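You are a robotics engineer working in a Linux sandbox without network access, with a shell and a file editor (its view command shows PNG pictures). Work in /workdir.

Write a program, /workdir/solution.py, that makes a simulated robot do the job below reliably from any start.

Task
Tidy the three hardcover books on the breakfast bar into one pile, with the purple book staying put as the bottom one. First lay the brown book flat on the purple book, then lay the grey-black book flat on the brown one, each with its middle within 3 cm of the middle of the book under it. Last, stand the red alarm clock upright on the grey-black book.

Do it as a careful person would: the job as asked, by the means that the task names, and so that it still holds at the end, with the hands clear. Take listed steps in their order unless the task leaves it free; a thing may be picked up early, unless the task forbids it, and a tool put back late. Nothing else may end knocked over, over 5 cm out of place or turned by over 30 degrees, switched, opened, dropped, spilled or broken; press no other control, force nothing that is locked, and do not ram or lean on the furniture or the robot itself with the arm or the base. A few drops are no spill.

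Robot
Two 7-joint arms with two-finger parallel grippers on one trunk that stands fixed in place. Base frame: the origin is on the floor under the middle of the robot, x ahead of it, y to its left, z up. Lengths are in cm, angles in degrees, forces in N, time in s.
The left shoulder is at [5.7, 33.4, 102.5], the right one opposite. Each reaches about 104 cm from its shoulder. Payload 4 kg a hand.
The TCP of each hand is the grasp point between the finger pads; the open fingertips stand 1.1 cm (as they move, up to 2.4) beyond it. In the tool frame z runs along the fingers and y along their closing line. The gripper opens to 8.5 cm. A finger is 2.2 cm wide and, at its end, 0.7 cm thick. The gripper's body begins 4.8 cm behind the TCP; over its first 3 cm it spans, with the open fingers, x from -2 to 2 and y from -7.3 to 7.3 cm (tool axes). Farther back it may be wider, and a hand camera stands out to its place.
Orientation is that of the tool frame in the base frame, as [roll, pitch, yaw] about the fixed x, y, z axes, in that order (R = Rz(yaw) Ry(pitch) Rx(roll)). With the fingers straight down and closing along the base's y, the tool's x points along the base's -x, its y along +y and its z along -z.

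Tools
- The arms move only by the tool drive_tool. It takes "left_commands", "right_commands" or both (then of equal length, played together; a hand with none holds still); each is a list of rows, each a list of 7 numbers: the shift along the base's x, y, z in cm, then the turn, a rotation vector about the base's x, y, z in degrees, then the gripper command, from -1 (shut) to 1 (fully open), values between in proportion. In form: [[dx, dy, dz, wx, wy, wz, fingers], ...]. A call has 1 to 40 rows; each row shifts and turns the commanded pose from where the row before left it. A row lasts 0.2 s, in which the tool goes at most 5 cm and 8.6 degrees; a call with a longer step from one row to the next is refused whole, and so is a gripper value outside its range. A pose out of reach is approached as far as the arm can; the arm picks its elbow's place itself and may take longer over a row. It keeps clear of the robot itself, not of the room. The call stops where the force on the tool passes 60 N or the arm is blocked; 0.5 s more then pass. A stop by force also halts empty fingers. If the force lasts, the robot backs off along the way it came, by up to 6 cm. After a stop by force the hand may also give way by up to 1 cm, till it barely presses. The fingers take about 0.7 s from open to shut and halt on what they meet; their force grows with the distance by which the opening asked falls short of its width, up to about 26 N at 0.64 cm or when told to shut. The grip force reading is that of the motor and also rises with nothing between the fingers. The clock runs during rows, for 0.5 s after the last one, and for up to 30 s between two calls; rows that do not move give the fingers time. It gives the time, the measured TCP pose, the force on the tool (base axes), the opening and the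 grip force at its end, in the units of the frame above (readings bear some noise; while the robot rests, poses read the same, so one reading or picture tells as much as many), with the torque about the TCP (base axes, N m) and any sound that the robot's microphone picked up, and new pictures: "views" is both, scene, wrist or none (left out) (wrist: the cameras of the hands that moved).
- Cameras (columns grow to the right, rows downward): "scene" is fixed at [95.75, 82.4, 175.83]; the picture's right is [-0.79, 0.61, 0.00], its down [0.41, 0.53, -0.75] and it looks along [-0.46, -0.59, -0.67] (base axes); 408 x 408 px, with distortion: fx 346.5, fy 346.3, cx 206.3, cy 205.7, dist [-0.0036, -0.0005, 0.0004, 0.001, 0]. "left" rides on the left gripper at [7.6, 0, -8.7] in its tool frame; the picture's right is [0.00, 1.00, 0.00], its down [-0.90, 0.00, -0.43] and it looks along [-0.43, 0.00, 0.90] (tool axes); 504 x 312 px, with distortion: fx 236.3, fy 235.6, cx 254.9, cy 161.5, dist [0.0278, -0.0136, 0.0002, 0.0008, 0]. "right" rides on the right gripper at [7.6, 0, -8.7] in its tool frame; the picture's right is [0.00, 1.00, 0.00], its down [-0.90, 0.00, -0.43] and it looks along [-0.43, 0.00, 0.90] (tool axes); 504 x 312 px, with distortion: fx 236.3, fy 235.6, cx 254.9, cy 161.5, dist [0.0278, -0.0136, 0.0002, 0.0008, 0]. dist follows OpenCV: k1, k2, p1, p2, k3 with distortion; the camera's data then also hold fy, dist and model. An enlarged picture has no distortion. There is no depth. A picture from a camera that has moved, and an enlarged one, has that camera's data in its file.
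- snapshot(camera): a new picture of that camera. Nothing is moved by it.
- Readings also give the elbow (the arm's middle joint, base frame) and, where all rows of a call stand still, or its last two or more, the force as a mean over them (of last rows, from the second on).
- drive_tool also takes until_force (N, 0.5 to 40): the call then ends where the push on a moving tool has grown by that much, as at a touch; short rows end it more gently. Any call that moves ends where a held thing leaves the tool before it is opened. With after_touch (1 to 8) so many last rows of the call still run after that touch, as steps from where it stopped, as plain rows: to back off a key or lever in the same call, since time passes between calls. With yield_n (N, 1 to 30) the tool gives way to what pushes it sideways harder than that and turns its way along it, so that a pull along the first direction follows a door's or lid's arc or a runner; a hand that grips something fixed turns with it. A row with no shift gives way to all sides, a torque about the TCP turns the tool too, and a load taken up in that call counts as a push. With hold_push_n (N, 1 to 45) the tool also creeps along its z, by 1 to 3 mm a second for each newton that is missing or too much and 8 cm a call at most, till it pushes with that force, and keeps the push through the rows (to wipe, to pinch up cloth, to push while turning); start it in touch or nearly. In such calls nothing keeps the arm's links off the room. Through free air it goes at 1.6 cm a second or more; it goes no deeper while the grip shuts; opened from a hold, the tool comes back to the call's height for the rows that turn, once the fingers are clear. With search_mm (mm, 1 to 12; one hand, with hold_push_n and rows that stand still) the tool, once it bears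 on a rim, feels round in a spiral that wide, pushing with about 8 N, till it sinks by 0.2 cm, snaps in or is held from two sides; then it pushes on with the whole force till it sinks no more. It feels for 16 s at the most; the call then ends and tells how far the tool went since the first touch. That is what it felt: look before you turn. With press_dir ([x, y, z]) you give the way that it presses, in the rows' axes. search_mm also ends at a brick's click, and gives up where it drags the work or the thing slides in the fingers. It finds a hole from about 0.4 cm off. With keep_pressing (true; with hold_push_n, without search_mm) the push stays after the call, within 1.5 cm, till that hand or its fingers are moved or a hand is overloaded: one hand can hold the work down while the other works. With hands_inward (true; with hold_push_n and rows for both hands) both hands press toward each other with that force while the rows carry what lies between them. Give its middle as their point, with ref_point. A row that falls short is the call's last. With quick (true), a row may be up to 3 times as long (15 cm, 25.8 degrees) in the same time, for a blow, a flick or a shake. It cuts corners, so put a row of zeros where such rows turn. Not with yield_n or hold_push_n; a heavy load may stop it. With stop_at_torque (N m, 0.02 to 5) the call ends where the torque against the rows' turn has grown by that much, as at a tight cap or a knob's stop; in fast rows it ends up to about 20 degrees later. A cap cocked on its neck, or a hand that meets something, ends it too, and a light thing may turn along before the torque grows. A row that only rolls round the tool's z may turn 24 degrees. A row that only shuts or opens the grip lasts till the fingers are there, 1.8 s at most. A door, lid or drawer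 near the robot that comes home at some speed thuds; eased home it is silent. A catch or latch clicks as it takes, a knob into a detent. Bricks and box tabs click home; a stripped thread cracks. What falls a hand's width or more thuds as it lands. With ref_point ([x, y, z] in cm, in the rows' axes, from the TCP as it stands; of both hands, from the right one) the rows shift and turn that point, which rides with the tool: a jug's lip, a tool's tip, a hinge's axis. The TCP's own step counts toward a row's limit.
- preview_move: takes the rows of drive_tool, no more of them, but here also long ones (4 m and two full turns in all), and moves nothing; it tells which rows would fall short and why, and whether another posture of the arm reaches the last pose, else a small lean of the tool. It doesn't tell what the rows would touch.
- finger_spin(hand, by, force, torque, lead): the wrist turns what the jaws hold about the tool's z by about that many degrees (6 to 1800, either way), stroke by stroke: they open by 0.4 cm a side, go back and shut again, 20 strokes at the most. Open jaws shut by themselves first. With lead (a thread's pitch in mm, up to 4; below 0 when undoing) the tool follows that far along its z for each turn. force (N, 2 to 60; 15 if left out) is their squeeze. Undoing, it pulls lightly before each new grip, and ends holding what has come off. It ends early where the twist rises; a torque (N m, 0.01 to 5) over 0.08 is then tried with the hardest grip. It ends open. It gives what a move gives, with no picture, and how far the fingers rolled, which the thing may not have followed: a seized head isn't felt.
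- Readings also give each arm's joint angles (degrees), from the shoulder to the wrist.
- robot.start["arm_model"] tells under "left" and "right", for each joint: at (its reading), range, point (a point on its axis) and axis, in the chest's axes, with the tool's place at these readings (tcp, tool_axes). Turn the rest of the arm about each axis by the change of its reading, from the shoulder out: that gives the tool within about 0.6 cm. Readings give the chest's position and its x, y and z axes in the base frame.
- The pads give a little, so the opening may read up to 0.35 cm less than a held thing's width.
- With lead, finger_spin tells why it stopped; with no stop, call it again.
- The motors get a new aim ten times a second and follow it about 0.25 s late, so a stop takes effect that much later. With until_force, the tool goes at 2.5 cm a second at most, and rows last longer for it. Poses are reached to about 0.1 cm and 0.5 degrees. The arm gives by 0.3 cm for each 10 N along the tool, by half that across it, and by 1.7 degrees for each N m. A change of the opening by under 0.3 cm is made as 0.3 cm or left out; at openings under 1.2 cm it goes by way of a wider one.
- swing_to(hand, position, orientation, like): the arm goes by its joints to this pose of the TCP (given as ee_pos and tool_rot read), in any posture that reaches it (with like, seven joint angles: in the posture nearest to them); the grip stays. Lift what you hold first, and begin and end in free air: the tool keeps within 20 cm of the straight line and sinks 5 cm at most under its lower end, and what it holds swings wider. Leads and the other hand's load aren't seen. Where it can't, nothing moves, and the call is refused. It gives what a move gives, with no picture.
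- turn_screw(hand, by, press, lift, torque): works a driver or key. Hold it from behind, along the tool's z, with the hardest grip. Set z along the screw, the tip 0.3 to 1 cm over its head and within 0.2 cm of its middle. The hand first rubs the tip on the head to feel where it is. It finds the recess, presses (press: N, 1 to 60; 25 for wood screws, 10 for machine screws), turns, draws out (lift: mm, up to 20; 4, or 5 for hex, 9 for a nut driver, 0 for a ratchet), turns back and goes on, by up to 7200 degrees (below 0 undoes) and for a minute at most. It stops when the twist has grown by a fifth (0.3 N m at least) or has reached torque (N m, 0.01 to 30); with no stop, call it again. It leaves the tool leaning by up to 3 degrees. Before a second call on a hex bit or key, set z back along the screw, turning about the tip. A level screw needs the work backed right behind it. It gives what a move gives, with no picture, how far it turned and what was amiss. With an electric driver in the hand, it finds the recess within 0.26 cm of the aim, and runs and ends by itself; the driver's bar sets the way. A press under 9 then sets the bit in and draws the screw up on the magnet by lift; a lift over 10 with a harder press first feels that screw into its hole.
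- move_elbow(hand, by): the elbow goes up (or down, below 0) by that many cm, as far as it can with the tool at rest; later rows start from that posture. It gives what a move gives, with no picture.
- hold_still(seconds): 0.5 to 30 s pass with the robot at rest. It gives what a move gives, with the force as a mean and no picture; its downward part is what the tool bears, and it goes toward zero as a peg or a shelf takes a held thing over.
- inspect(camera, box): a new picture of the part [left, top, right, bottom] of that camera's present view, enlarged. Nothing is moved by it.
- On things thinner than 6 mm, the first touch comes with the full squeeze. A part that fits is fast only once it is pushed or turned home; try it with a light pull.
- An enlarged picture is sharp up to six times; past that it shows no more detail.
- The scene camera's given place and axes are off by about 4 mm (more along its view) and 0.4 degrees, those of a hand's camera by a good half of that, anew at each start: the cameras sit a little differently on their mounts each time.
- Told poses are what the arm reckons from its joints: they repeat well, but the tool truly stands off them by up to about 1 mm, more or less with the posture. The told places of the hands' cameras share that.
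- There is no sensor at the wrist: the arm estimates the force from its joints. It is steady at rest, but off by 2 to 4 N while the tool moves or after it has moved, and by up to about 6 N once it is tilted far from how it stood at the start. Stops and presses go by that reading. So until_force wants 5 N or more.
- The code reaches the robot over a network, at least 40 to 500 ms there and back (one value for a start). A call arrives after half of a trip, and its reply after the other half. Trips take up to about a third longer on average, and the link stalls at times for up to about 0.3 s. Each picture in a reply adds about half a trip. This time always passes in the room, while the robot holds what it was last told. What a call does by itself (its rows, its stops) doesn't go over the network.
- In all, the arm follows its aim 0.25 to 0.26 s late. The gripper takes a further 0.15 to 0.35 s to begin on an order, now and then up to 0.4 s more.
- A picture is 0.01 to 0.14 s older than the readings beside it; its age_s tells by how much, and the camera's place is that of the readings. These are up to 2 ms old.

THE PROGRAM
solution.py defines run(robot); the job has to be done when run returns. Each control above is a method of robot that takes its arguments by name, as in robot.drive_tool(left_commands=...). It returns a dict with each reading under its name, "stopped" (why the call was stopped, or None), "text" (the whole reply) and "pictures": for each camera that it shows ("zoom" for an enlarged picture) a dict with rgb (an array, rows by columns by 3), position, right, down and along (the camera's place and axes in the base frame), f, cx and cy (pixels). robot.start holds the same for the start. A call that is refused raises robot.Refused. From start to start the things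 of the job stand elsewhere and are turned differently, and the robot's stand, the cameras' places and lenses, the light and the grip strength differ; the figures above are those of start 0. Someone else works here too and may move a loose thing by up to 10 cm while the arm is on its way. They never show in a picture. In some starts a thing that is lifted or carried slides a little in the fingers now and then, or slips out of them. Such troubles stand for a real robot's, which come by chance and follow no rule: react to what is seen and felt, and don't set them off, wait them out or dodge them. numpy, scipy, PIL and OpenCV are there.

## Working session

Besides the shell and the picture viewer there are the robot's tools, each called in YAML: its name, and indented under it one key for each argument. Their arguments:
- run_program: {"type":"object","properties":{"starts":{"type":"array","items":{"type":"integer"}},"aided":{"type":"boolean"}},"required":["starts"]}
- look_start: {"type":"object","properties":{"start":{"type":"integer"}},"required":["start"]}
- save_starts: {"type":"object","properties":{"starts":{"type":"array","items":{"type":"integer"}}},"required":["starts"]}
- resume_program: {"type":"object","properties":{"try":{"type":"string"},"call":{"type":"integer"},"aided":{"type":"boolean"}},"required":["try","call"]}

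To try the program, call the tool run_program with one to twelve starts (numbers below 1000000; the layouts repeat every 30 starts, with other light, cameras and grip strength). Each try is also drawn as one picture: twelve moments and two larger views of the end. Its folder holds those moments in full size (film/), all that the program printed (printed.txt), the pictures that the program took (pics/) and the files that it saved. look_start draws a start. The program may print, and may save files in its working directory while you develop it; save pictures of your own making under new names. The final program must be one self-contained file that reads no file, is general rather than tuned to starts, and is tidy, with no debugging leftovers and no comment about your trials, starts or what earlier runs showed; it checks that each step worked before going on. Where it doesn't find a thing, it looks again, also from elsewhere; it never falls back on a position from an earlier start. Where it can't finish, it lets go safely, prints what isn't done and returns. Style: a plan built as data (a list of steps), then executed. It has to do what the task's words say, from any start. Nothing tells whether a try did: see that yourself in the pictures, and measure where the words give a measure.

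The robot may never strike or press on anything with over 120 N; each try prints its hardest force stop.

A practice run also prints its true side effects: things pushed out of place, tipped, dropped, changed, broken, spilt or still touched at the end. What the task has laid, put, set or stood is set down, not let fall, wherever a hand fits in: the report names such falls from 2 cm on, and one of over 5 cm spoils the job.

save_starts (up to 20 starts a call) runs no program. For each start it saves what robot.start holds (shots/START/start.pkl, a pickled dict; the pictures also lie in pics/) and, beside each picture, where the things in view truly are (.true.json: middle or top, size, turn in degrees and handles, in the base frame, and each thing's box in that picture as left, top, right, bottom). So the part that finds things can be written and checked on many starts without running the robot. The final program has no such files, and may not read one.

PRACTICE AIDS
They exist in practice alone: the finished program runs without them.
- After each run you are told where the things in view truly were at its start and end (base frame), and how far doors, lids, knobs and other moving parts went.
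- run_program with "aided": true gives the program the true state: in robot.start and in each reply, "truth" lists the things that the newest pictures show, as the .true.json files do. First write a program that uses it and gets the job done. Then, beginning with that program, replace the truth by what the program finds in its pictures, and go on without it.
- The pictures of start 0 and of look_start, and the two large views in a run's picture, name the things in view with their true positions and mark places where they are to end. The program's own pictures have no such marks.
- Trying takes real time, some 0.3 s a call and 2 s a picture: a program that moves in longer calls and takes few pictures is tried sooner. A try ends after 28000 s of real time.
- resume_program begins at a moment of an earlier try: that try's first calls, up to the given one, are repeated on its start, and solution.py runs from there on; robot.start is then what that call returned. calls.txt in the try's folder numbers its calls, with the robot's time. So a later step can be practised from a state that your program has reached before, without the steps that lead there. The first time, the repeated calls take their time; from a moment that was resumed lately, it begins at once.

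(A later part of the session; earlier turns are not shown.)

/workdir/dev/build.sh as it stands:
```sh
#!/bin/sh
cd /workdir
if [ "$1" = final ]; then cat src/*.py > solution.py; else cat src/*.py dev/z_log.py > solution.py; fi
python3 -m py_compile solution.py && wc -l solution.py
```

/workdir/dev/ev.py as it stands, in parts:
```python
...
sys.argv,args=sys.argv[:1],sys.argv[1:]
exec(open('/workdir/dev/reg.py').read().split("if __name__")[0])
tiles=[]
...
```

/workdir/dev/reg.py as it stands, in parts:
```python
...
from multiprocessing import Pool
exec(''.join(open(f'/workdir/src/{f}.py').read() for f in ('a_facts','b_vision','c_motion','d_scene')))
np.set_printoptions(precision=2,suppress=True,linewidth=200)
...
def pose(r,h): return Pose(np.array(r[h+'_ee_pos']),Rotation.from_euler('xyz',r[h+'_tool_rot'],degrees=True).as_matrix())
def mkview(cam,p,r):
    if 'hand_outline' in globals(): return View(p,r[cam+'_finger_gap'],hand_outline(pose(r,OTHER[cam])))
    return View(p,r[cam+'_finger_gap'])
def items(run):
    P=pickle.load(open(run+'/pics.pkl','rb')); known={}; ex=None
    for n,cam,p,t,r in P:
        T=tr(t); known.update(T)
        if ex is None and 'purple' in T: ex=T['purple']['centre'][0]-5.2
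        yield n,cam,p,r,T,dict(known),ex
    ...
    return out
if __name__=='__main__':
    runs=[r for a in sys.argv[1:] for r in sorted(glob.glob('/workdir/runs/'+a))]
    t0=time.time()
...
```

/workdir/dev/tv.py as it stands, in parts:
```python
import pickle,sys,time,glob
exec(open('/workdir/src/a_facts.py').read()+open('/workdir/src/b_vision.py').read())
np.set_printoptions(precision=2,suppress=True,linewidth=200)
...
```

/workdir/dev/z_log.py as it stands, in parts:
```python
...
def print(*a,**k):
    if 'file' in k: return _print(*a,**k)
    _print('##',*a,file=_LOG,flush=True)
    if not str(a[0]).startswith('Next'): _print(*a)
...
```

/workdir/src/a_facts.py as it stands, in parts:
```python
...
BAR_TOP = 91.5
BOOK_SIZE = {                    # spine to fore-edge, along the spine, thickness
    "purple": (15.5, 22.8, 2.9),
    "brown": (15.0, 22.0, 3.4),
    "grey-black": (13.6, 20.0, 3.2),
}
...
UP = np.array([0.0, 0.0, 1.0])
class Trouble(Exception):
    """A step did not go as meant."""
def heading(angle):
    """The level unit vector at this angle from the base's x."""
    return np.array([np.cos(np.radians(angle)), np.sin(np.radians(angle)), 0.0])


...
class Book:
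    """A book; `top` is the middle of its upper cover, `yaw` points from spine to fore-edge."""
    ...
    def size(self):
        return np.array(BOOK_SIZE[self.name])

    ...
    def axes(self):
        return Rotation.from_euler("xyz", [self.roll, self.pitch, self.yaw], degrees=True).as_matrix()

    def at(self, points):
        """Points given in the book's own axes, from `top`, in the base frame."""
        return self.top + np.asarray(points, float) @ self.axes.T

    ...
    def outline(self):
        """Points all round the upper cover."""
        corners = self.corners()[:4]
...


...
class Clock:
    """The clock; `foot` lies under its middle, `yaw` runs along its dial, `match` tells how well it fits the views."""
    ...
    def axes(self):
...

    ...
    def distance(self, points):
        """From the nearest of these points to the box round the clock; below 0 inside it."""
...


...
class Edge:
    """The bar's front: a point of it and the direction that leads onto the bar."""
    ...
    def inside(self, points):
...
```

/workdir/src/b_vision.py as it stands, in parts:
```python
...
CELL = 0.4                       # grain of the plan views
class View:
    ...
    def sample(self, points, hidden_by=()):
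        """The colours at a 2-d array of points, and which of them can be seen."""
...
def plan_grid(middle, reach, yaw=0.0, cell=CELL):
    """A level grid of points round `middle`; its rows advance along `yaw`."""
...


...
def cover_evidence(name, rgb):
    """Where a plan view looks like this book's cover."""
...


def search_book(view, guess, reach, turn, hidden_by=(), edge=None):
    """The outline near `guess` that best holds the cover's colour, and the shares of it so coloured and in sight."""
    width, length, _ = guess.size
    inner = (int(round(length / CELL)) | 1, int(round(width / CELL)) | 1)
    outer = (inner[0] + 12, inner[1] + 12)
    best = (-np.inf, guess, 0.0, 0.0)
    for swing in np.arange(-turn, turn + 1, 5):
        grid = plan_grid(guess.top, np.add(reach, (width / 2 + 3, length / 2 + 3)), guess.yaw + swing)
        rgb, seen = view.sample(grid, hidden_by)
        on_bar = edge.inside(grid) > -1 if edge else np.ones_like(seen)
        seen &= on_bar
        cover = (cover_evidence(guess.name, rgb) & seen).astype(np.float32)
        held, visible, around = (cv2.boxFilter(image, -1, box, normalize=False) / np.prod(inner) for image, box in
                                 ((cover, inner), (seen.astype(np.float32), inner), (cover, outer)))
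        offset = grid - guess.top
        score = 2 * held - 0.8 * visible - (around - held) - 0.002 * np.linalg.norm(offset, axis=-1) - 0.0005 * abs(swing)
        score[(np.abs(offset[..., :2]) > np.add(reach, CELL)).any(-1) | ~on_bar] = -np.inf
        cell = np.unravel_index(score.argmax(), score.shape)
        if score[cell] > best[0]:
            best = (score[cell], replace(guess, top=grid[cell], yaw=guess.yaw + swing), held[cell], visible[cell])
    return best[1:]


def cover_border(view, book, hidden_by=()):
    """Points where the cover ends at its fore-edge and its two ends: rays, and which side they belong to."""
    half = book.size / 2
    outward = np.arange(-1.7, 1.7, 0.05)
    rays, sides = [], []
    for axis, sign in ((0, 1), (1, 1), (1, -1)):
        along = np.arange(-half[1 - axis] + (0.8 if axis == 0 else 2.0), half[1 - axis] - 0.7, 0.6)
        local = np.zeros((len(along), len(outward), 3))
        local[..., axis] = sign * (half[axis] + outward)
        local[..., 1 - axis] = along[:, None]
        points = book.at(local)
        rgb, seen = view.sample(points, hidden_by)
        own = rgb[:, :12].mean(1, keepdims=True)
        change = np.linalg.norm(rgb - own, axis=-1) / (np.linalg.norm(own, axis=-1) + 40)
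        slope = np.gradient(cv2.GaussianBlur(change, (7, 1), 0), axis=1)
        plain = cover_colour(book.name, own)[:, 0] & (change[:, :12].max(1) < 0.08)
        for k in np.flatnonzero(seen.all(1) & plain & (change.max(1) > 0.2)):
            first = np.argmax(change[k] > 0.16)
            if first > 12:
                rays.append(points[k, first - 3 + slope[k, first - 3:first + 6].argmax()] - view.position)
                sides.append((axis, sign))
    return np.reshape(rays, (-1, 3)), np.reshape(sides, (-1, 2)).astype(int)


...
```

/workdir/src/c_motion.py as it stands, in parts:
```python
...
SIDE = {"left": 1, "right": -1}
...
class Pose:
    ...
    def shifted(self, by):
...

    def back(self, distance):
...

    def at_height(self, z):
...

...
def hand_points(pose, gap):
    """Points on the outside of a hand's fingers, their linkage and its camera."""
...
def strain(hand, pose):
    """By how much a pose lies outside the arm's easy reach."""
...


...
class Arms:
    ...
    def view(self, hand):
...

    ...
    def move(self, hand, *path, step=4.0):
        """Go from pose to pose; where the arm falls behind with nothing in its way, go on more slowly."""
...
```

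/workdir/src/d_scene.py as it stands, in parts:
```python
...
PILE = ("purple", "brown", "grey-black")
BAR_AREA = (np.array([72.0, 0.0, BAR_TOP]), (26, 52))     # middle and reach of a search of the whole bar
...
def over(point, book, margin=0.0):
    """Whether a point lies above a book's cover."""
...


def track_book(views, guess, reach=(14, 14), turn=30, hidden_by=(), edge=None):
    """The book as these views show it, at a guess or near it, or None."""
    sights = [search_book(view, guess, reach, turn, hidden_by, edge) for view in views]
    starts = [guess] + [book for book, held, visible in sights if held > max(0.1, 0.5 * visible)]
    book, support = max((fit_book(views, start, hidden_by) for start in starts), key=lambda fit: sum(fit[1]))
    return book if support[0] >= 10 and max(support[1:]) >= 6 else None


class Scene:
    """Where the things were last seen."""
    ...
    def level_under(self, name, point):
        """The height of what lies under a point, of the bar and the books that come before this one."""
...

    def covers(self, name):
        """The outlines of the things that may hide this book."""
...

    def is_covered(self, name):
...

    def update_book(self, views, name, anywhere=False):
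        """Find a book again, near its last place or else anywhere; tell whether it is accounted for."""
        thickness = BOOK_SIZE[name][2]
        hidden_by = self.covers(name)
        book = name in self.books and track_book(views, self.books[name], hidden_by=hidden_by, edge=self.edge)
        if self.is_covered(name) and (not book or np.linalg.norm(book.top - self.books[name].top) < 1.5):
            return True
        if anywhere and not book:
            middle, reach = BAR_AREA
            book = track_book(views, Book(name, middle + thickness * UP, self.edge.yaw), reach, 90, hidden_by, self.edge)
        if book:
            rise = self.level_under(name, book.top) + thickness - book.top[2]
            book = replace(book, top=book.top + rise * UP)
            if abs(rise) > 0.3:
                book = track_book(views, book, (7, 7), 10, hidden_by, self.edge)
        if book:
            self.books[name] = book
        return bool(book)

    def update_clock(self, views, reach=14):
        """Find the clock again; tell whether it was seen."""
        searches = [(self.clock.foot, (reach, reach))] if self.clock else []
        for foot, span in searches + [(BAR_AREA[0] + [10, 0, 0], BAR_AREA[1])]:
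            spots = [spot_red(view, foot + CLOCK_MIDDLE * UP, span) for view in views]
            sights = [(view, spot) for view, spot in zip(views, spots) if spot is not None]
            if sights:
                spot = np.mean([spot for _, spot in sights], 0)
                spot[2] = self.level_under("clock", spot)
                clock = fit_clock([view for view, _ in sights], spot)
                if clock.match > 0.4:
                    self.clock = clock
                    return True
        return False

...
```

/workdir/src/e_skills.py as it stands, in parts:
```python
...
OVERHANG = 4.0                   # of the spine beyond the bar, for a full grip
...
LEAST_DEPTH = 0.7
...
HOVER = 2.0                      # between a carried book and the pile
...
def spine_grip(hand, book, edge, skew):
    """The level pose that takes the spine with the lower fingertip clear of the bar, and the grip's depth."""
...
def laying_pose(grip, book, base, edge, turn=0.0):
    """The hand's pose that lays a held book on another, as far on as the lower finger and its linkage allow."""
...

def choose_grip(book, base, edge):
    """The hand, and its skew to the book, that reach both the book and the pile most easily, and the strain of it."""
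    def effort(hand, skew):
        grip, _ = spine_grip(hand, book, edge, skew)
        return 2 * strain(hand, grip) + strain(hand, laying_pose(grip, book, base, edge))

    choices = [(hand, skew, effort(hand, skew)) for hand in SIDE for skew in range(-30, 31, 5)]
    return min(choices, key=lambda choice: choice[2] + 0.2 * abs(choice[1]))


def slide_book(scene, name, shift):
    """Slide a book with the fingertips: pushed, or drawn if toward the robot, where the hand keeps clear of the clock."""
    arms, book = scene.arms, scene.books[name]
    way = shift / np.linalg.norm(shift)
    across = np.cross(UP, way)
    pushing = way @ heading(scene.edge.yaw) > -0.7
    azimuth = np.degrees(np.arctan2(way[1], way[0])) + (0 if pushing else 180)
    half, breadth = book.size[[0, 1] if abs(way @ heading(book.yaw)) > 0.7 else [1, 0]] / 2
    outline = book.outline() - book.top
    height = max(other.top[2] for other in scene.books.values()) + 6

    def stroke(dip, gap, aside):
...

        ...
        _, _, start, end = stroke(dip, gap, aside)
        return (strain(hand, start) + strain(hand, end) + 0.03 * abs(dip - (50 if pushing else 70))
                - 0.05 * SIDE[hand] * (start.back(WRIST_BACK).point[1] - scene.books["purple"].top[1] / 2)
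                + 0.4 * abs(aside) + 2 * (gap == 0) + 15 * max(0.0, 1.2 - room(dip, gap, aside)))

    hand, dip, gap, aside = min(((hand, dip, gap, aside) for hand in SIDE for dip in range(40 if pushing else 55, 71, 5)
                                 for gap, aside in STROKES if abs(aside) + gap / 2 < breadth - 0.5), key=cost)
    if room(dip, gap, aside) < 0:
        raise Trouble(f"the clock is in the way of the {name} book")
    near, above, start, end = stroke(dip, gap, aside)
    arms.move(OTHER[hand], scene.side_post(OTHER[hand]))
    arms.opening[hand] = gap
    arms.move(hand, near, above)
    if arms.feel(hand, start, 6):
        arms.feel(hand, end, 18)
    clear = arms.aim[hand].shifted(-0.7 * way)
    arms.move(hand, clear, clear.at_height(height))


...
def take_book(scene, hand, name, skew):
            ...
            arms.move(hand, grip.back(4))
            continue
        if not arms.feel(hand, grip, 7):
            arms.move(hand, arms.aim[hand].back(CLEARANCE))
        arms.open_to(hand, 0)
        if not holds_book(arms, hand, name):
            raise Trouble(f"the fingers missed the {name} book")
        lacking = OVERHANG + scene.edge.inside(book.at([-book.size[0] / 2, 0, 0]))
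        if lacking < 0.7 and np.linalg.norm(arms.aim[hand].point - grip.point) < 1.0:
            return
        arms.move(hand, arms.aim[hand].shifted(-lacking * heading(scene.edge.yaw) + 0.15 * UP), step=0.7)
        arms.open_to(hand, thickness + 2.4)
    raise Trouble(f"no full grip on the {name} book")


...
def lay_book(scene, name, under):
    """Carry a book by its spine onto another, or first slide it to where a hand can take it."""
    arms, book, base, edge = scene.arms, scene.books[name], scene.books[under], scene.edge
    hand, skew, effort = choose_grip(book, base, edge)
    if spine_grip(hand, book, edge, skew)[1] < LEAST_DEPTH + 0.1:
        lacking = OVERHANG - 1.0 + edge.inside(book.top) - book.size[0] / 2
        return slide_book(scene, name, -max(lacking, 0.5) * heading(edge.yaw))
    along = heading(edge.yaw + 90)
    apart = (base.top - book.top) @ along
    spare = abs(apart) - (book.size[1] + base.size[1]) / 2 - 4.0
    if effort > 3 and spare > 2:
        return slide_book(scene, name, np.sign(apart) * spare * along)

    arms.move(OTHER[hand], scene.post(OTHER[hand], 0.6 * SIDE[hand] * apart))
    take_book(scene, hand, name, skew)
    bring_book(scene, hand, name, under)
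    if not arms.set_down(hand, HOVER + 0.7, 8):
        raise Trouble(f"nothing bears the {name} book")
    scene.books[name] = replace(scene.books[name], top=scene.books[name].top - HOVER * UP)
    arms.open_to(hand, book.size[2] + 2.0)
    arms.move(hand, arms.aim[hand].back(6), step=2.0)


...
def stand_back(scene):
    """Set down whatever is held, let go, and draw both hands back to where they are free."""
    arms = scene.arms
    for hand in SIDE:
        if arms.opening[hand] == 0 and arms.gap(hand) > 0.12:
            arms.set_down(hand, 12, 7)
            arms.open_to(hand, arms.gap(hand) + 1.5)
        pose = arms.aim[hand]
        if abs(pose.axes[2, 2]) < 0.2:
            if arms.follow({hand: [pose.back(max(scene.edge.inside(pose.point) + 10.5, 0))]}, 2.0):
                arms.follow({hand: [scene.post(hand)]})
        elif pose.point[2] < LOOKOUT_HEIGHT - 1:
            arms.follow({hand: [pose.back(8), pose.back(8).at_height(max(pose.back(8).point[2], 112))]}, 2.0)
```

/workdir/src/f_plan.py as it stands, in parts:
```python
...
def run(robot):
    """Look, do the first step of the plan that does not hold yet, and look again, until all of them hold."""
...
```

```bash
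cd /workdir; cat > dev/ed.py <<'E'
def sub(p,a,b,new):
    p='/workdir/'+p; s=open(p).read(); i=s.index(a); j=s.index(b,i) if b else len(s)
    open(p,'w').write(s[:i]+new+s[j:])
def rep(p,a,b):
    p='/workdir/'+p; s=open(p).read(); assert s.count(a)==1,(s.count(a),a); open(p,'w').write(s.replace(a,b))
E
python3 - <<'E'
exec(open('/workdir/dev/ed.py').read())
sub('src/b_vision.py','def search_book','def cover_border','''def search_book(views, guess, reach, turn, hidden_by=(), edge=None):
    """The outline near `guess` that best holds the cover's colour, and the shares of it so coloured and in sight."""
    width, length, _ = guess.size
    inner = (int(round(length / CELL)) | 1, int(round(width / CELL)) | 1)
    outer = (inner[0] + 12, inner[1] + 12)
    best = (-np.inf, guess, 0.0, 0.0)
    for swing in np.arange(-turn, turn + 1, 5):
        grid = plan_grid(guess.top, np.add(reach, (width / 2 + 3, length / 2 + 3)), guess.yaw + swing)
        on_bar = edge.inside(grid) > -1 if edge else np.ones(grid.shape[:2], bool)
        samples = [view.sample(grid, hidden_by) for view in views]
        seen = np.any([seen for _, seen in samples], 0) & on_bar
        cover = np.any([cover_evidence(guess.name, rgb) & seen for rgb, seen in samples], 0) & on_bar
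        held, visible, around = (cv2.boxFilter(image.astype(np.float32), -1, box, normalize=False) / np.prod(inner)
                                 for image, box in ((cover, inner), (seen, inner), (cover, outer)))
        offset = grid - guess.top
        score = 2 * held - 0.8 * visible - (around - held) - 0.002 * np.linalg.norm(offset, axis=-1) - 0.0005 * abs(swing)
        score[(np.abs(offset[..., :2]) > np.add(reach, CELL)).any(-1) | ~on_bar] = -np.inf
        cell = np.unravel_index(score.argmax(), score.shape)
        if score[cell] > best[0]:
            best = (score[cell], replace(guess, top=grid[cell], yaw=guess.yaw + swing), held[cell], visible[cell])
    return best[1:]


''')
sub('src/d_scene.py','    sights = [search_book','    book, support = max','''    found, held, visible = search_book(views, guess, reach, turn, hidden_by, edge)
    starts = [guess, found] if held > max(0.1, 0.5 * visible) else [guess]
''')
sub('src/d_scene.py','    def update_book','    def update_clock','''    def settled(self, book):
        """A book lowered or raised onto what lies under its middle."""
        return replace(book, top=np.r_[book.top[:2], self.level_under(book.name, book.top) + book.size[2]])

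    def update_book(self, views, name, anywhere=False):
        """Find a book again, near its last place or else anywhere; tell whether it is accounted for."""
        hidden_by, last = self.covers(name), name in self.books and self.settled(self.books[name])
        book = last and track_book(views, last, hidden_by=hidden_by, edge=self.edge)
        if self.is_covered(name):
            doubt = 1.5 if book else 2.5
            book = book or search_book(views, last, (12, 12), 20, hidden_by, self.edge)[0]
            book = book if np.linalg.norm(book.top - last.top) > doubt else last
        elif anywhere and not book:
            middle, reach = BAR_AREA
            book = track_book(views, self.settled(Book(name, middle, self.edge.yaw)), reach, 90, hidden_by, self.edge)
        if book and abs(self.settled(book).top[2] - book.top[2]) > 0.3:
            book = track_book(views, self.settled(book), (7, 7), 10, hidden_by, self.edge)
        if book:
            self.books[name] = book
        return bool(book)

''')
rep('src/d_scene.py','track_book(views, self.settled(Book(name, middle, self.edge.yaw)), reach','track_book(views, Book(name, middle + BOOK_SIZE[name][2] * UP, self.edge.yaw), reach')
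rep('src/e_skills.py','''    scene.books[name] = replace(scene.books[name], top=scene.books[name].top - HOVER * UP)
''','')
rep('src/e_skills.py','grip.point) < 1.0:','grip.point) < 1.3:')
rep('src/e_skills.py','''pose.back(8).at_height(max(pose.back(8).point[2], 112))]''','''pose.back(8).shifted(3 * UP)]''')
E
cat > dev/reg2.py <<'E'
"""Replay the surveys of saved runs (pairs of lookout views) through Scene, against the truth."""
import sys
exec(open('/workdir/dev/reg.py').read().split("if __name__")[0])
def one(run):
    L=list(items(run)); out=[]; sc=Scene(None)
    for a,b in zip(L,L[1:]):
        if not(a[1]=='left' and b[1]=='right' and b[0]==a[0]+1) or b[6] is None: continue
        known=b[5]; V=[mkview(x[1],x[2],x[3]) for x in (a,b)]
        if len(known)<4 or abs(V[0].axes[2,2])<0.995: continue
        sc.edge=Edge(np.array([b[6],0,BAR_TOP]),0.0)
        for k in PILE:
            t=np.array(known[k]['centre'])+[0,0,BOOK_SIZE[k][2]/2]
            if k in sc.books and np.linalg.norm(sc.books[k].top-t)>12: sc.books[k]=Book(k,t+[1,-1,0])
        ct=np.array(known['clock']['centre'])-7.6*UP
        if sc.clock and np.linalg.norm(sc.clock.foot-ct)>9 and known['clock']['tilt']<20: sc.clock=replace(sc.clock,foot=ct+[1,1,0])
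        if 'purple' not in sc.books: sc.update_book(V,'purple',True)
        t0=time.process_time()
        ok=sc.update_clock(V); c=sc.clock
        e=np.linalg.norm((c.foot-ct)[:2]) if ok else np.nan
        out.append((run[-12:],a[0],'clock',e if known['clock']['tilt']<20 else 0,ok and (round(c.match,2),c.upright),known['clock']['tilt']))
        for k in reversed(PILE):
            ok=sc.update_book(V,k,True)
            e=np.linalg.norm(sc.books[k].at([0,0,-BOOK_SIZE[k][2]/2])-known[k]['centre']) if ok else np.nan
            out.append((run[-12:],a[0],k,e,sc.is_covered(k),round(time.process_time()-t0,1)))
    return out
if __name__=='__main__':
    runs=[r for a in sys.argv[1:] for r in sorted(glob.glob('/workdir/runs/'+a))]
    with Pool() as pool: R=sum(pool.map(one,runs,1),[])
    for k in PILE+('clock',):
        E=np.array([r[3] for r in R if r[2]==k]); print(k,len(E),'unseen',np.isnan(E).sum(),'wrong',(E>1.0).sum(),'median',np.nanmedian(E).round(2))
    print('upright match',np.percentile([r[4][0] for r in R if r[2]=='clock' and r[4] and r[5]<20],[0,5,50,100]), 'time',np.percentile([r[5] for r in R if r[2]=='purple'],[50,100]))
    for r in [r for r in R if not r[3]<1.0 or r[2]=='clock' and (r[5]>20 or not r[4][1])][:40]: print(*r)
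E
timeout 570 python3 dev/reg2.py '020_*' '013_start[0-35-9]' '013_start1?'
```

```text
purple 168 unseen 0 wrong 60 median 0.43
brown 168 unseen 0 wrong 55 median 0.34
grey-black 168 unseen 0 wrong 0 median 0.3
clock 168 unseen 0 wrong 0 median 0.38
upright match [0.6  0.61 0.71 0.85] time [0.8 3.4]
/020_start10 44 purple 5.690494913267331 True 0.6
/020_start10 67 purple 5.690494913267331 True 0.6
/020_start10 75 brown 6.0982377995909385 True 0.5
/020_start10 75 purple 5.690494913267331 True 0.6
/020_start10 94 brown 6.0982377995909385 True 0.5
/020_start10 94 purple 5.690494913267331 True 0.7
/020_start11 72 brown 6.043322274274213 True 0.8
/020_start11 72 purple 5.976661924806418 True 0.9
/020_start11 91 brown 6.043322274274213 True 0.9
/020_start11 91 purple 5.976661924806418 True 1.0
/020_start11 100 brown 6.043322274274213 True 0.9
/020_start11 100 purple 5.976661924806418 True 1.1
s/020_start2 95 brown 6.1378067090807225 True 0.6
s/020_start2 95 purple 5.450175355361346 True 0.7
s/020_start2 110 brown 6.1378067090807225 True 0.6
s/020_start2 110 purple 5.450175355361346 True 0.8
s/020_start2 129 clock 0 (np.float64(0.72), False) 92
s/020_start2 129 brown 6.1378067090807225 True 0.8
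s/020_start2 129 purple 5.450175355361346 True 1.0
s/020_start2 136 clock 0 (np.float64(0.71), False) 92
s/020_start2 136 brown 6.1378067090807225 True 0.8
s/020_start2 136 purple 5.450175355361346 True 1.0
s/020_start2 146 clock 0 (np.float64(0.71), False) 92
s/020_start2 146 brown 6.1378067090807225 True 0.8
s/020_start2 146 purple 5.450175355361346 True 1.0
s/020_start2 156 clock 0 (np.float64(0.72), False) 92
s/020_start2 156 brown 6.1378067090807225 True 0.8
s/020_start2 156 purple 5.450175355361346 True 0.9
s/020_start2 166 clock 0 (np.float64(0.72), False) 92
s/020_start2 166 brown 6.1378067090807225 True 0.8
s/020_start2 166 purple 5.450175355361346 True 1.0
s/020_start2 176 clock 0 (np.float64(0.71), False) 92
s/020_start2 176 brown 6.1378067090807225 True 0.9
s/020_start2 176 purple 5.450175355361346 True 1.1
s/020_start2 186 clock 0 (np.float64(0.71), False) 92
s/020_start2 186 brown 6.1378067090807225 True 0.9
s/020_start2 186 purple 5.450175355361346 True 1.0
s/020_start2 196 clock 0 (np.float64(0.71), False) 92
s/020_start2 196 brown 6.1378067090807225 True 0.9
s/020_start2 196 purple 5.450175355361346 True 1.1
```

```bash
cd /workdir; python3 - <<'E'
exec(open('/workdir/dev/ed.py').read())
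sub('src/d_scene.py','''        if self.is_covered(name):
            doubt''','        elif anywhere','''        if self.is_covered(name):
            if not book and anywhere:
                found, held, visible = search_book(views, last, (12, 12), 20, hidden_by)
                _, held_before, visible_before = search_book(views, last, (0, 0), 0, hidden_by)
                book = visible_before - held_before > visible - held + 0.15 and found
            book = book if book and np.linalg.norm(book.top - last.top) > 1.5 else last
''')
E
timeout 570 python3 dev/reg2.py '020_*' '013_start[0-35-9]' '013_start1?' | grep -v "clock 0"
```

```text
purple 168 unseen 0 wrong 0 median 0.3
brown 168 unseen 0 wrong 0 median 0.3
grey-black 168 unseen 0 wrong 0 median 0.3
clock 168 unseen 0 wrong 0 median 0.38
upright match [0.6  0.61 0.71 0.85] time [0.8 3.3]
```

```bash
cd /workdir; python3 - <<'E'
exec(open('/workdir/dev/ed.py').read())
rep('src/e_skills.py','''def slide_book(scene, name, shift):
    """Slide a book with the fingertips: pushed, or drawn if toward the robot, where the hand keeps clear of the clock."""
    arms, book = scene.arms, scene.books[name]
''','''def choose_stroke(scene, book, shift):
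    """Hand, opening and poses of a stroke that pushes a book, or draws it if toward the robot, clear of the clock."""
''')
rep('src/e_skills.py','''        raise Trouble(f"the clock is in the way of the {name} book")
    near, above, start, end = stroke(dip, gap, aside)
''','''        raise Trouble(f"the clock is in the way of the {book.name} book")
    return hand, gap, stroke(dip, gap, aside)


def slide_book(scene, name, shift):
    """Slide a book with the fingertips."""
    arms = scene.arms
    hand, gap, (near, above, start, end) = choose_stroke(scene, scene.books[name], shift)
''')
rep('src/e_skills.py','''    clear = arms.aim[hand].shifted(-0.7 * way)
    arms.move(hand, clear, clear.at_height(height))
''','''    clear = arms.aim[hand].shifted(-0.7 * shift / np.linalg.norm(shift))
    arms.move(hand, clear, clear.at_height(above.point[2]))
''')
E
cat > dev/sim1.py <<'E'
import sys,collections
exec(''.join(open(f'/workdir/src/{f}.py').read() for f in ('a_facts','b_vision','c_motion','d_scene','e_skills')))
np.set_printoptions(precision=1,suppress=True,linewidth=200)
rng=np.random.default_rng(0); C=collections.Counter(); EFF=[]
for it in range(300):
    px=rng.choice([61.5,66.5,71.5]); py=rng.choice([-2.4,2.6,7.6]); sc=Scene(None)
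    sc.edge=Edge(np.array([px-5.2,0,BAR_TOP]),0.0)
    sc.books={n:Book(n,np.array([px+d[0],py+d[1],BAR_TOP+BOOK_SIZE[n][2]])) for n,d in (('purple',(0,0)),('brown',(.3,26.9)),('grey-black',(-.5,-29.6)))}
    sc.clock=Clock(np.array([px+rng.uniform(13,19),py+rng.uniform(-25,22),BAR_TOP]),rng.uniform(0,360))
    n=rng.choice(['brown','grey-black']); b=sc.books[n]
    for _ in range(100):
        nb=replace(b,top=b.top+rng.uniform(3,10)*heading(rng.uniform(-100,100)),yaw=rng.uniform(-15,15))
        if sc.clock.distance(nb.outline())>0.3 and not any(over(q,sc.books['purple'],-0.5) for q in nb.outline()): break
    sc.books[n]=nb; base=sc.books['purple']
    if n=='grey-black': sc.books['brown']=base=Book('brown',base.top+3.4*UP)
    hand,skew,eff=choose_grip(nb,base,sc.edge)
    if spine_grip(hand,nb,sc.edge,skew)[1]<LEAST_DEPTH+0.1:
        lacking=OVERHANG-1+sc.edge.inside(nb.top)-nb.size[0]/2
        try:
            hand,gap,P=choose_stroke(sc,nb,-lacking*heading(0))
            room=min(sc.clock.distance(hand_points(p,gap)) for p in P)
            C[(gap,round(abs(P[2].point[1]-nb.top[1])),room<0.8)]+=1
            st=strain(hand,P[2]); dip=-np.degrees(np.arcsin(P[2].axes[2,2]))
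            if st>7: print('strain',round(st,1),hand,round(dip),P[2].point)
        except Trouble as t: C['blocked']+=1; print(nb.top-sc.clock.foot)
print(sorted(C.items(),key=str))
for n in('brown','grey-black'):
  for px in(61.5,66.5,71.5):
    s=''
    for y in (30,34.5,37,40,44) if n=='brown' else (-28,-32,-36,-39,-42):
        base=Book('purple',np.array([px,7.6 if n=='brown' else -2.4,94.4 if n=='brown' else 97.8]))
        b=Book(n,np.array([px-1,y,BAR_TOP+BOOK_SIZE[n][2]]))
        h,sk,e=choose_grip(b,base,Edge(np.array([px-5.2,0,BAR_TOP]),0.0)); s+=f' y{y}:{h[0]}{sk:+d}/{e:.1f}'
    print(n[:5],px,s)
E
time python3 dev/sim1.py
```

```text
strain 7.2 left 55 [92.2 26.9 94.7]
strain 7.6 left 55 [92.9 32.2 94.7]
[((0.0, 0, np.False_), 2), ((0.0, 3, np.False_), 2), ((0.0, 6, np.False_), 6), ((0.0, 8, np.False_), 2), ((8.5, 0, np.False_), 231), ((8.5, 2, np.False_), 7), ((8.5, 4, np.False_), 5)]
brown 61.5  y30:r+5/0.0 y34.5:r+15/0.0 y37:r+20/1.4 y40:r+25/3.1 y44:r+30/7.2
brown 66.5  y30:r+10/0.0 y34.5:r+15/0.9 y37:r+20/1.1 y40:r+30/1.3 y44:r+30/7.6
brown 71.5  y30:r+15/0.0 y34.5:r+20/0.6 y37:r+30/0.0 y40:r+30/3.3 y44:l-20/5.4
grey- 61.5  y-28:l+0/0.7 y-32:l-5/3.0 y-36:l-15/5.0 y-39:l-20/7.9 y-42:l-30/9.1
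grey- 66.5  y-28:l-5/0.0 y-32:l-10/0.9 y-36:l-20/3.5 y-39:l-25/5.2 y-42:l-30/7.8
grey- 71.5  y-28:l-10/0.0 y-32:l-15/0.2 y-36:l-25/1.0 y-39:r+25/3.8 y-42:r+20/3.5
real	0m10.267s
user	0m10.309s
sys	0m0.071s
```

```bash
cd /workdir; python3 - <<'E'
exec(open('/workdir/dev/ed.py').read())
sub('src/e_skills.py','def choose_grip','def choose_stroke','''def choose_grip(book, base, edge):
    """The effort, hand and skew to the book of the grip that reaches both the book and the pile most easily."""
    def effort(hand, skew):
        grip, _ = spine_grip(hand, book, edge, skew)
        return 2 * strain(hand, grip) + strain(hand, laying_pose(grip, book, base, edge)) + 0.2 * abs(skew)

    return min((effort(hand, skew), hand, skew) for hand in SIDE for skew in range(-30, 31, 5))


''')
sub('src/e_skills.py','    hand, skew, effort = choose_grip','    along = heading','''    effort, hand, skew = choose_grip(book, base, edge)
    if spine_grip(hand, book, edge, skew)[1] < LEAST_DEPTH + 0.1 or abs(book.yaw - edge.yaw) > 20:
        lacking = OVERHANG - 1.0 + edge.inside(book.top) - book.size[0] / 2
        return slide_book(scene, name, -np.copysign(max(abs(lacking), 0.5), lacking) * heading(edge.yaw))
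''')
rep('src/e_skills.py','if effort > 3 and','if effort > 5.5 and')
E
sh dev/build.sh
```

```text
1160 solution.py
```

run_program:
  starts: [2,6,13,14,15,16,17,18,19,30,34,35]
  aided: true

```text
start 2: the program ran to its end; ended at 228 s after 128 calls; force stops 0; side effects: none; picture: runs/023_start2/film.png
truly, at the start (base frame, cm): book middle [66.8, 29.5, 93.2], turned -46.0 degrees; book middle [66.5, 2.6, 93.0], turned 0.0 degrees; book middle [66.0, -27.0, 93.1], turned 0.0 degrees; alarm clock middle [84.2, -4.7, 99.1], turned 5.0 degrees
truly, at the end (base frame, cm): book middle [66.7, 3.0, 96.1], turned 0.0 degrees; book middle [66.5, 2.6, 93.0], turned -2.0 degrees; book middle [66.8, 3.0, 99.4], turned 2.0 degrees; alarm clock middle [68.2, 2.1, 108.6], turned 51.0 degrees
truly, parts that move: kitchen scale tare button slides from 0 (shut) to 2 (open) mm: -0 at the start, -0 to -0 on the way, -0 at the end; kitchen faucet tap lever turns from 0 (shut) to 40 (open) degrees: -0 at the start, -0 to -0 on the way, -0 at the end; kitchen faucet spout turns from 0 (shut) to 60 (open) degrees: 40 at the start, 40 to 40 on the way, 40 at the end
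Done: the books are piled and the clock stands on them.

start 6: the program ran to its end; ended at 279 s after 152 calls; force stops 0; side effects: none; picture: runs/023_start6/film.png
truly, at the start (base frame, cm): book middle [66.8, 34.5, 93.2], turned -46.0 degrees; book middle [66.5, 7.6, 93.0], turned 0.0 degrees; book middle [66.0, -22.0, 93.1], turned 0.0 degrees; alarm clock middle [81.6, 20.0, 99.1], turned 158.0 degrees
truly, at the end (base frame, cm): book middle [66.9, 7.5, 96.1], turned 7.0 degrees; book middle [66.5, 7.6, 93.0], turned 2.0 degrees; book middle [67.3, 7.1, 99.4], turned 9.0 degrees; alarm clock middle [68.2, 6.8, 108.6], turned 119.0 degrees
truly, parts that move: kitchen scale tare button slides from 0 (shut) to 2 (open) mm: -0 at the start, -0 to -0 on the way, -0 at the end
Trouble: the brown book has slipped in the fingers
Done: the books are piled and the clock stands on them.

start 13: the program ran to its end; ended at 192 s after 111 calls; force stops 0; side effects: none; picture: runs/023_start13/film.png
truly, at the start (base frame, cm): book middle [66.8, 34.5, 93.2], turned -46.0 degrees; book middle [66.5, 7.6, 93.0], turned 0.0 degrees; book middle [66.0, -22.0, 93.1], turned 0.0 degrees; alarm clock middle [84.4, -0.8, 99.1], turned -162.0 degrees
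truly, at the end (base frame, cm): book middle [66.4, 7.7, 96.1], turned 1.0 degrees; book middle [66.5, 7.6, 93.0], turned 0.0 degrees; book middle [66.7, 7.6, 99.4], turned 1.0 degrees; alarm clock middle [65.9, 7.6, 108.6], turned -152.0 degrees
truly, parts that move: kitchen scale tare button slides from 0 (shut) to 2 (open) mm: -0 at the start, -0 to -0 on the way, -0 at the end; kitchen faucet tap lever turns from 0 (shut) to 40 (open) degrees: -0 at the start, -0 to -0 on the way, -0 at the end; kitchen faucet spout turns from 0 (shut) to 60 (open) degrees: 40 at the start, 40 to 40 on the way, 40 at the end
Done: the books are piled and the clock stands on them.

start 14: the program ran to its end; ended at 271 s after 153 calls; force stops 0; side effects: none; picture: runs/023_start14/film.png
truly, at the start (base frame, cm): book middle [61.8, 29.5, 93.2], turned -46.0 degrees; book middle [61.5, 2.6, 93.0], turned 0.0 degrees; book middle [61.0, -27.0, 93.1], turned 0.0 degrees; alarm clock middle [77.6, -7.6, 99.1], turned -175.0 degrees
truly, at the end (base frame, cm): book middle [61.3, 2.7, 96.1], turned 0.0 degrees; book middle [61.5, 2.6, 93.0], turned 0.0 degrees; book middle [61.1, 2.5, 99.4], turned -1.0 degrees; alarm clock middle [60.0, 3.0, 108.6], turned -160.0 degrees
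truly, parts that move: kitchen scale tare button slides from 0 (shut) to 2 (open) mm: -0 at the start, -0 to -0 on the way, -0 at the end; kitchen faucet tap lever turns from 0 (shut) to 40 (open) degrees: -0 at the start, -0 to -0 on the way, -0 at the end; kitchen faucet spout turns from 0 (shut) to 60 (open) degrees: 40 at the start, 40 to 40 on the way, 40 at the end
Trouble: the brown book has been moved
Trouble: the brown book has slipped in the fingers
Done: the books are piled and the clock stands on them.

start 15: the program ran to its end; ended at 236 s after 146 calls; force stops 0; side effects: none; picture: runs/023_start15/film.png
truly, at the start (base frame, cm): book middle [66.8, 29.5, 93.2], turned -46.0 degrees; book middle [66.5, 2.6, 93.0], turned 0.0 degrees; book middle [66.0, -27.0, 93.1], turned 0.0 degrees; alarm clock middle [79.9, -14.4, 99.1], turned 6.0 degrees
truly, at the end (base frame, cm): book middle [66.6, 2.6, 96.1], turned 0.0 degrees; book middle [66.5, 2.6, 93.0], turned 0.0 degrees; book middle [66.7, 2.7, 99.4], turned 2.0 degrees; alarm clock middle [67.9, 2.1, 108.6], turned 50.0 degrees
truly, parts that move: kitchen scale tare button slides from 0 (shut) to 2 (open) mm: -0 at the start, -0 to -0 on the way, -0 at the end; kitchen faucet tap lever turns from 0 (shut) to 40 (open) degrees: -0 at the start, -0 to -0 on the way, -0 at the end
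Trouble: the brown book has been moved
Done: the books are piled and the clock stands on them.

start 16: the program ran to its end; ended at 267 s after 152 calls; force stops 0; side effects: none; picture: runs/023_start16/film.png
truly, at the start (base frame, cm): book middle [71.8, 24.5, 93.2], turned -46.0 degrees; book middle [71.5, -2.4, 93.0], turned 0.0 degrees; book middle [71.0, -32.0, 93.1], turned 0.0 degrees; alarm clock middle [86.7, 9.4, 99.1], turned 157.0 degrees
truly, at the end (base frame, cm): book middle [71.7, -2.3, 96.1], turned -3.0 degrees; book middle [71.5, -2.4, 93.0], turned -1.0 degrees; book middle [71.8, -2.4, 99.4], turned -6.0 degrees; alarm clock middle [73.2, -1.3, 108.6], turned 129.0 degrees
truly, parts that move: kitchen scale tare button slides from 0 (shut) to 2 (open) mm: -0 at the start, -0 to -0 on the way, -0 at the end
Trouble: the brown book has been moved
Done: the books are piled and the clock stands on them.

start 17: the program ran to its end; ended at 203 s after 113 calls; force stops 0; side effects: none; picture: runs/023_start17/film.png
truly, at the start (base frame, cm): book middle [66.8, 24.5, 93.2], turned -46.0 degrees; book middle [66.5, -2.4, 93.0], turned 0.0 degrees; book middle [66.0, -32.0, 93.1], turned 0.0 degrees; alarm clock middle [83.1, -11.2, 99.1], turned 70.0 degrees
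truly, at the end (base frame, cm): book middle [66.5, -2.5, 96.1], turned -1.0 degrees; book middle [66.5, -2.4, 93.0], turned 0.0 degrees; book middle [66.7, -2.1, 99.4], turned 0.0 degrees; alarm clock middle [67.0, -2.6, 108.6], turned 71.0 degrees
truly, parts that move: kitchen scale tare button slides from 0 (shut) to 2 (open) mm: -0 at the start, -0 to -0 on the way, -0 at the end; kitchen faucet tap lever turns from 0 (shut) to 40 (open) degrees: -0 at the start, -0 to -0 on the way, -0 at the end; kitchen faucet spout turns from 0 (shut) to 60 (open) degrees: 40 at the start, 40 to 40 on the way, 40 at the end
Done: the books are piled and the clock stands on them.

start 18: the program ran to its end; ended at 213 s after 154 calls; force stops 0; side effects: alarm clock tipped; alarm clock is still touched; picture: runs/023_start18/film.png
truly, at the start (base frame, cm): book middle [66.8, 34.5, 93.2], turned -46.0 degrees; book middle [66.5, 7.6, 93.0], turned 0.0 degrees; book middle [66.0, -22.0, 93.1], turned 0.0 degrees; alarm clock middle [81.4, 16.8, 99.1], turned -137.0 degrees
truly, at the end (base frame, cm): book middle [66.5, 7.6, 96.1], turned 2.0 degrees; book middle [66.5, 7.6, 93.0], turned 1.0 degrees; book middle [66.4, 7.1, 99.4], turned 2.0 degrees; alarm clock middle [55.7, 16.9, 121.0], turned -36.0 degrees
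truly, parts that move: kitchen scale tare button slides from 0 (shut) to 2 (open) mm: -0 at the start, -0 to -0 on the way, -0 at the end
Trouble: not to be seen: alarm clock
Trouble: not to be seen: alarm clock
Trouble: not to be seen: alarm clock
Trouble: not to be seen: alarm clock
Trouble: not to be seen: alarm clock
Not done: stand the alarm clock on the grey-black book

start 19: the program ran to its end; ended at 402 s after 178 calls; force stops 0; side effects: none; picture: runs/023_start19/film.png
truly, at the start (base frame, cm): book middle [71.8, 34.5, 93.2], turned -46.0 degrees; book middle [71.5, 7.6, 93.0], turned 0.0 degrees; book middle [71.0, -22.0, 93.1], turned 0.0 degrees; alarm clock middle [88.8, -1.6, 99.1], turned 165.0 degrees
truly, at the end (base frame, cm): book middle [71.8, 7.4, 96.1], turned 14.0 degrees; book middle [71.5, 7.6, 93.0], turned 0.0 degrees; book middle [71.4, 7.4, 99.4], turned 13.0 degrees; alarm clock middle [72.0, 8.3, 108.6], turned 140.0 degrees
truly, parts that move: kitchen scale tare button slides from 0 (shut) to 2 (open) mm: -0 at the start, -0 to -0 on the way, -0 at the end; kitchen faucet tap lever turns from 0 (shut) to 40 (open) degrees: -0 at the start, -0 to -0 on the way, -0 at the end; kitchen faucet spout turns from 0 (shut) to 60 (open) degrees: 40 at the start, 40 to 40 on the way, 40 at the end
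Trouble: the right hand did not get where it was sent
Trouble: the right hand did not get where it was sent
Trouble: nothing bears the brown book
Done: the books are piled and the clock stands on them.

start 30: the program ran to its end; ended at 259 s after 145 calls; force stops 0; side effects: none; picture: runs/023_start30/film.png
truly, at the start (base frame, cm): book middle [71.8, 34.5, 93.2], turned -46.0 degrees; book middle [71.5, 7.6, 93.0], turned 0.0 degrees; book middle [71.0, -22.0, 93.1], turned 0.0 degrees; alarm clock middle [87.0, 17.7, 99.1], turned 49.0 degrees
truly, at the end (base frame, cm): book middle [69.3, 34.5, 93.2], turned -20.0 degrees; book middle [71.5, 7.6, 93.0], turned 0.0 degrees; book middle [71.0, -22.0, 93.1], turned 0.0 degrees; alarm clock middle [87.0, 17.7, 99.1], turned 49.0 degrees
Trouble: the right hand did not get where it was sent
Trouble: the right hand did not get where it was sent
Trouble: the brown book has been moved
Trouble: the right hand did not get where it was sent
Trouble: the right hand did not get where it was sent
Trouble: the right hand did not get where it was sent
Trouble: the right hand did not get where it was sent
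Not done: lay the brown book on the purple book
Not done: centre the brown book on the purple book
Not done: lay the grey-black book on the brown book
Not done: centre the grey-black book on the brown book
Not done: stand the alarm clock on the grey-black book

start 34: the program ran to its end; ended at 203 s after 111 calls; force stops 0; side effects: none; picture: runs/023_start34/film.png
truly, at the start (base frame, cm): book middle [61.8, 24.5, 93.2], turned -46.0 degrees; book middle [61.5, -2.4, 93.0], turned 0.0 degrees; book middle [61.0, -32.0, 93.1], turned 0.0 degrees; alarm clock middle [76.4, 6.3, 99.1], turned -126.0 degrees
truly, at the end (base frame, cm): book middle [61.3, -2.5, 96.1], turned -2.0 degrees; book middle [61.5, -2.4, 93.0], turned 0.0 degrees; book middle [61.5, -2.6, 99.4], turned -4.0 degrees; alarm clock middle [61.0, -1.5, 108.6], turned -126.0 degrees
truly, parts that move: kitchen scale tare button slides from 0 (shut) to 2 (open) mm: -0 at the start, -0 to -0 on the way, -0 at the end
Done: the books are piled and the clock stands on them.

start 35: the program ran to its end; ended at 189 s after 111 calls; force stops 0; side effects: none; picture: runs/023_start35/film.png
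truly, at the start (base frame, cm): book middle [61.8, 34.5, 93.2], turned -46.0 degrees; book middle [61.5, 7.6, 93.0], turned 0.0 degrees; book middle [61.0, -22.0, 93.1], turned 0.0 degrees; alarm clock middle [75.9, -10.4, 99.1], turned 165.0 degrees
truly, at the end (base frame, cm): book middle [61.3, 7.8, 96.1], turned -4.0 degrees; book middle [61.5, 7.6, 93.0], turned -2.0 degrees; book middle [61.3, 7.5, 99.4], turned -9.0 degrees; alarm clock middle [61.4, 9.9, 108.6], turned 162.0 degrees
truly, parts that move: kitchen scale tare button slides from 0 (shut) to 2 (open) mm: -0 at the start, -0 to -0 on the way, -0 at the end; kitchen faucet tap lever turns from 0 (shut) to 40 (open) degrees: -0 at the start, -0 to -0 on the way, -0 at the end
Done: the books are piled and the clock stands on them.
```

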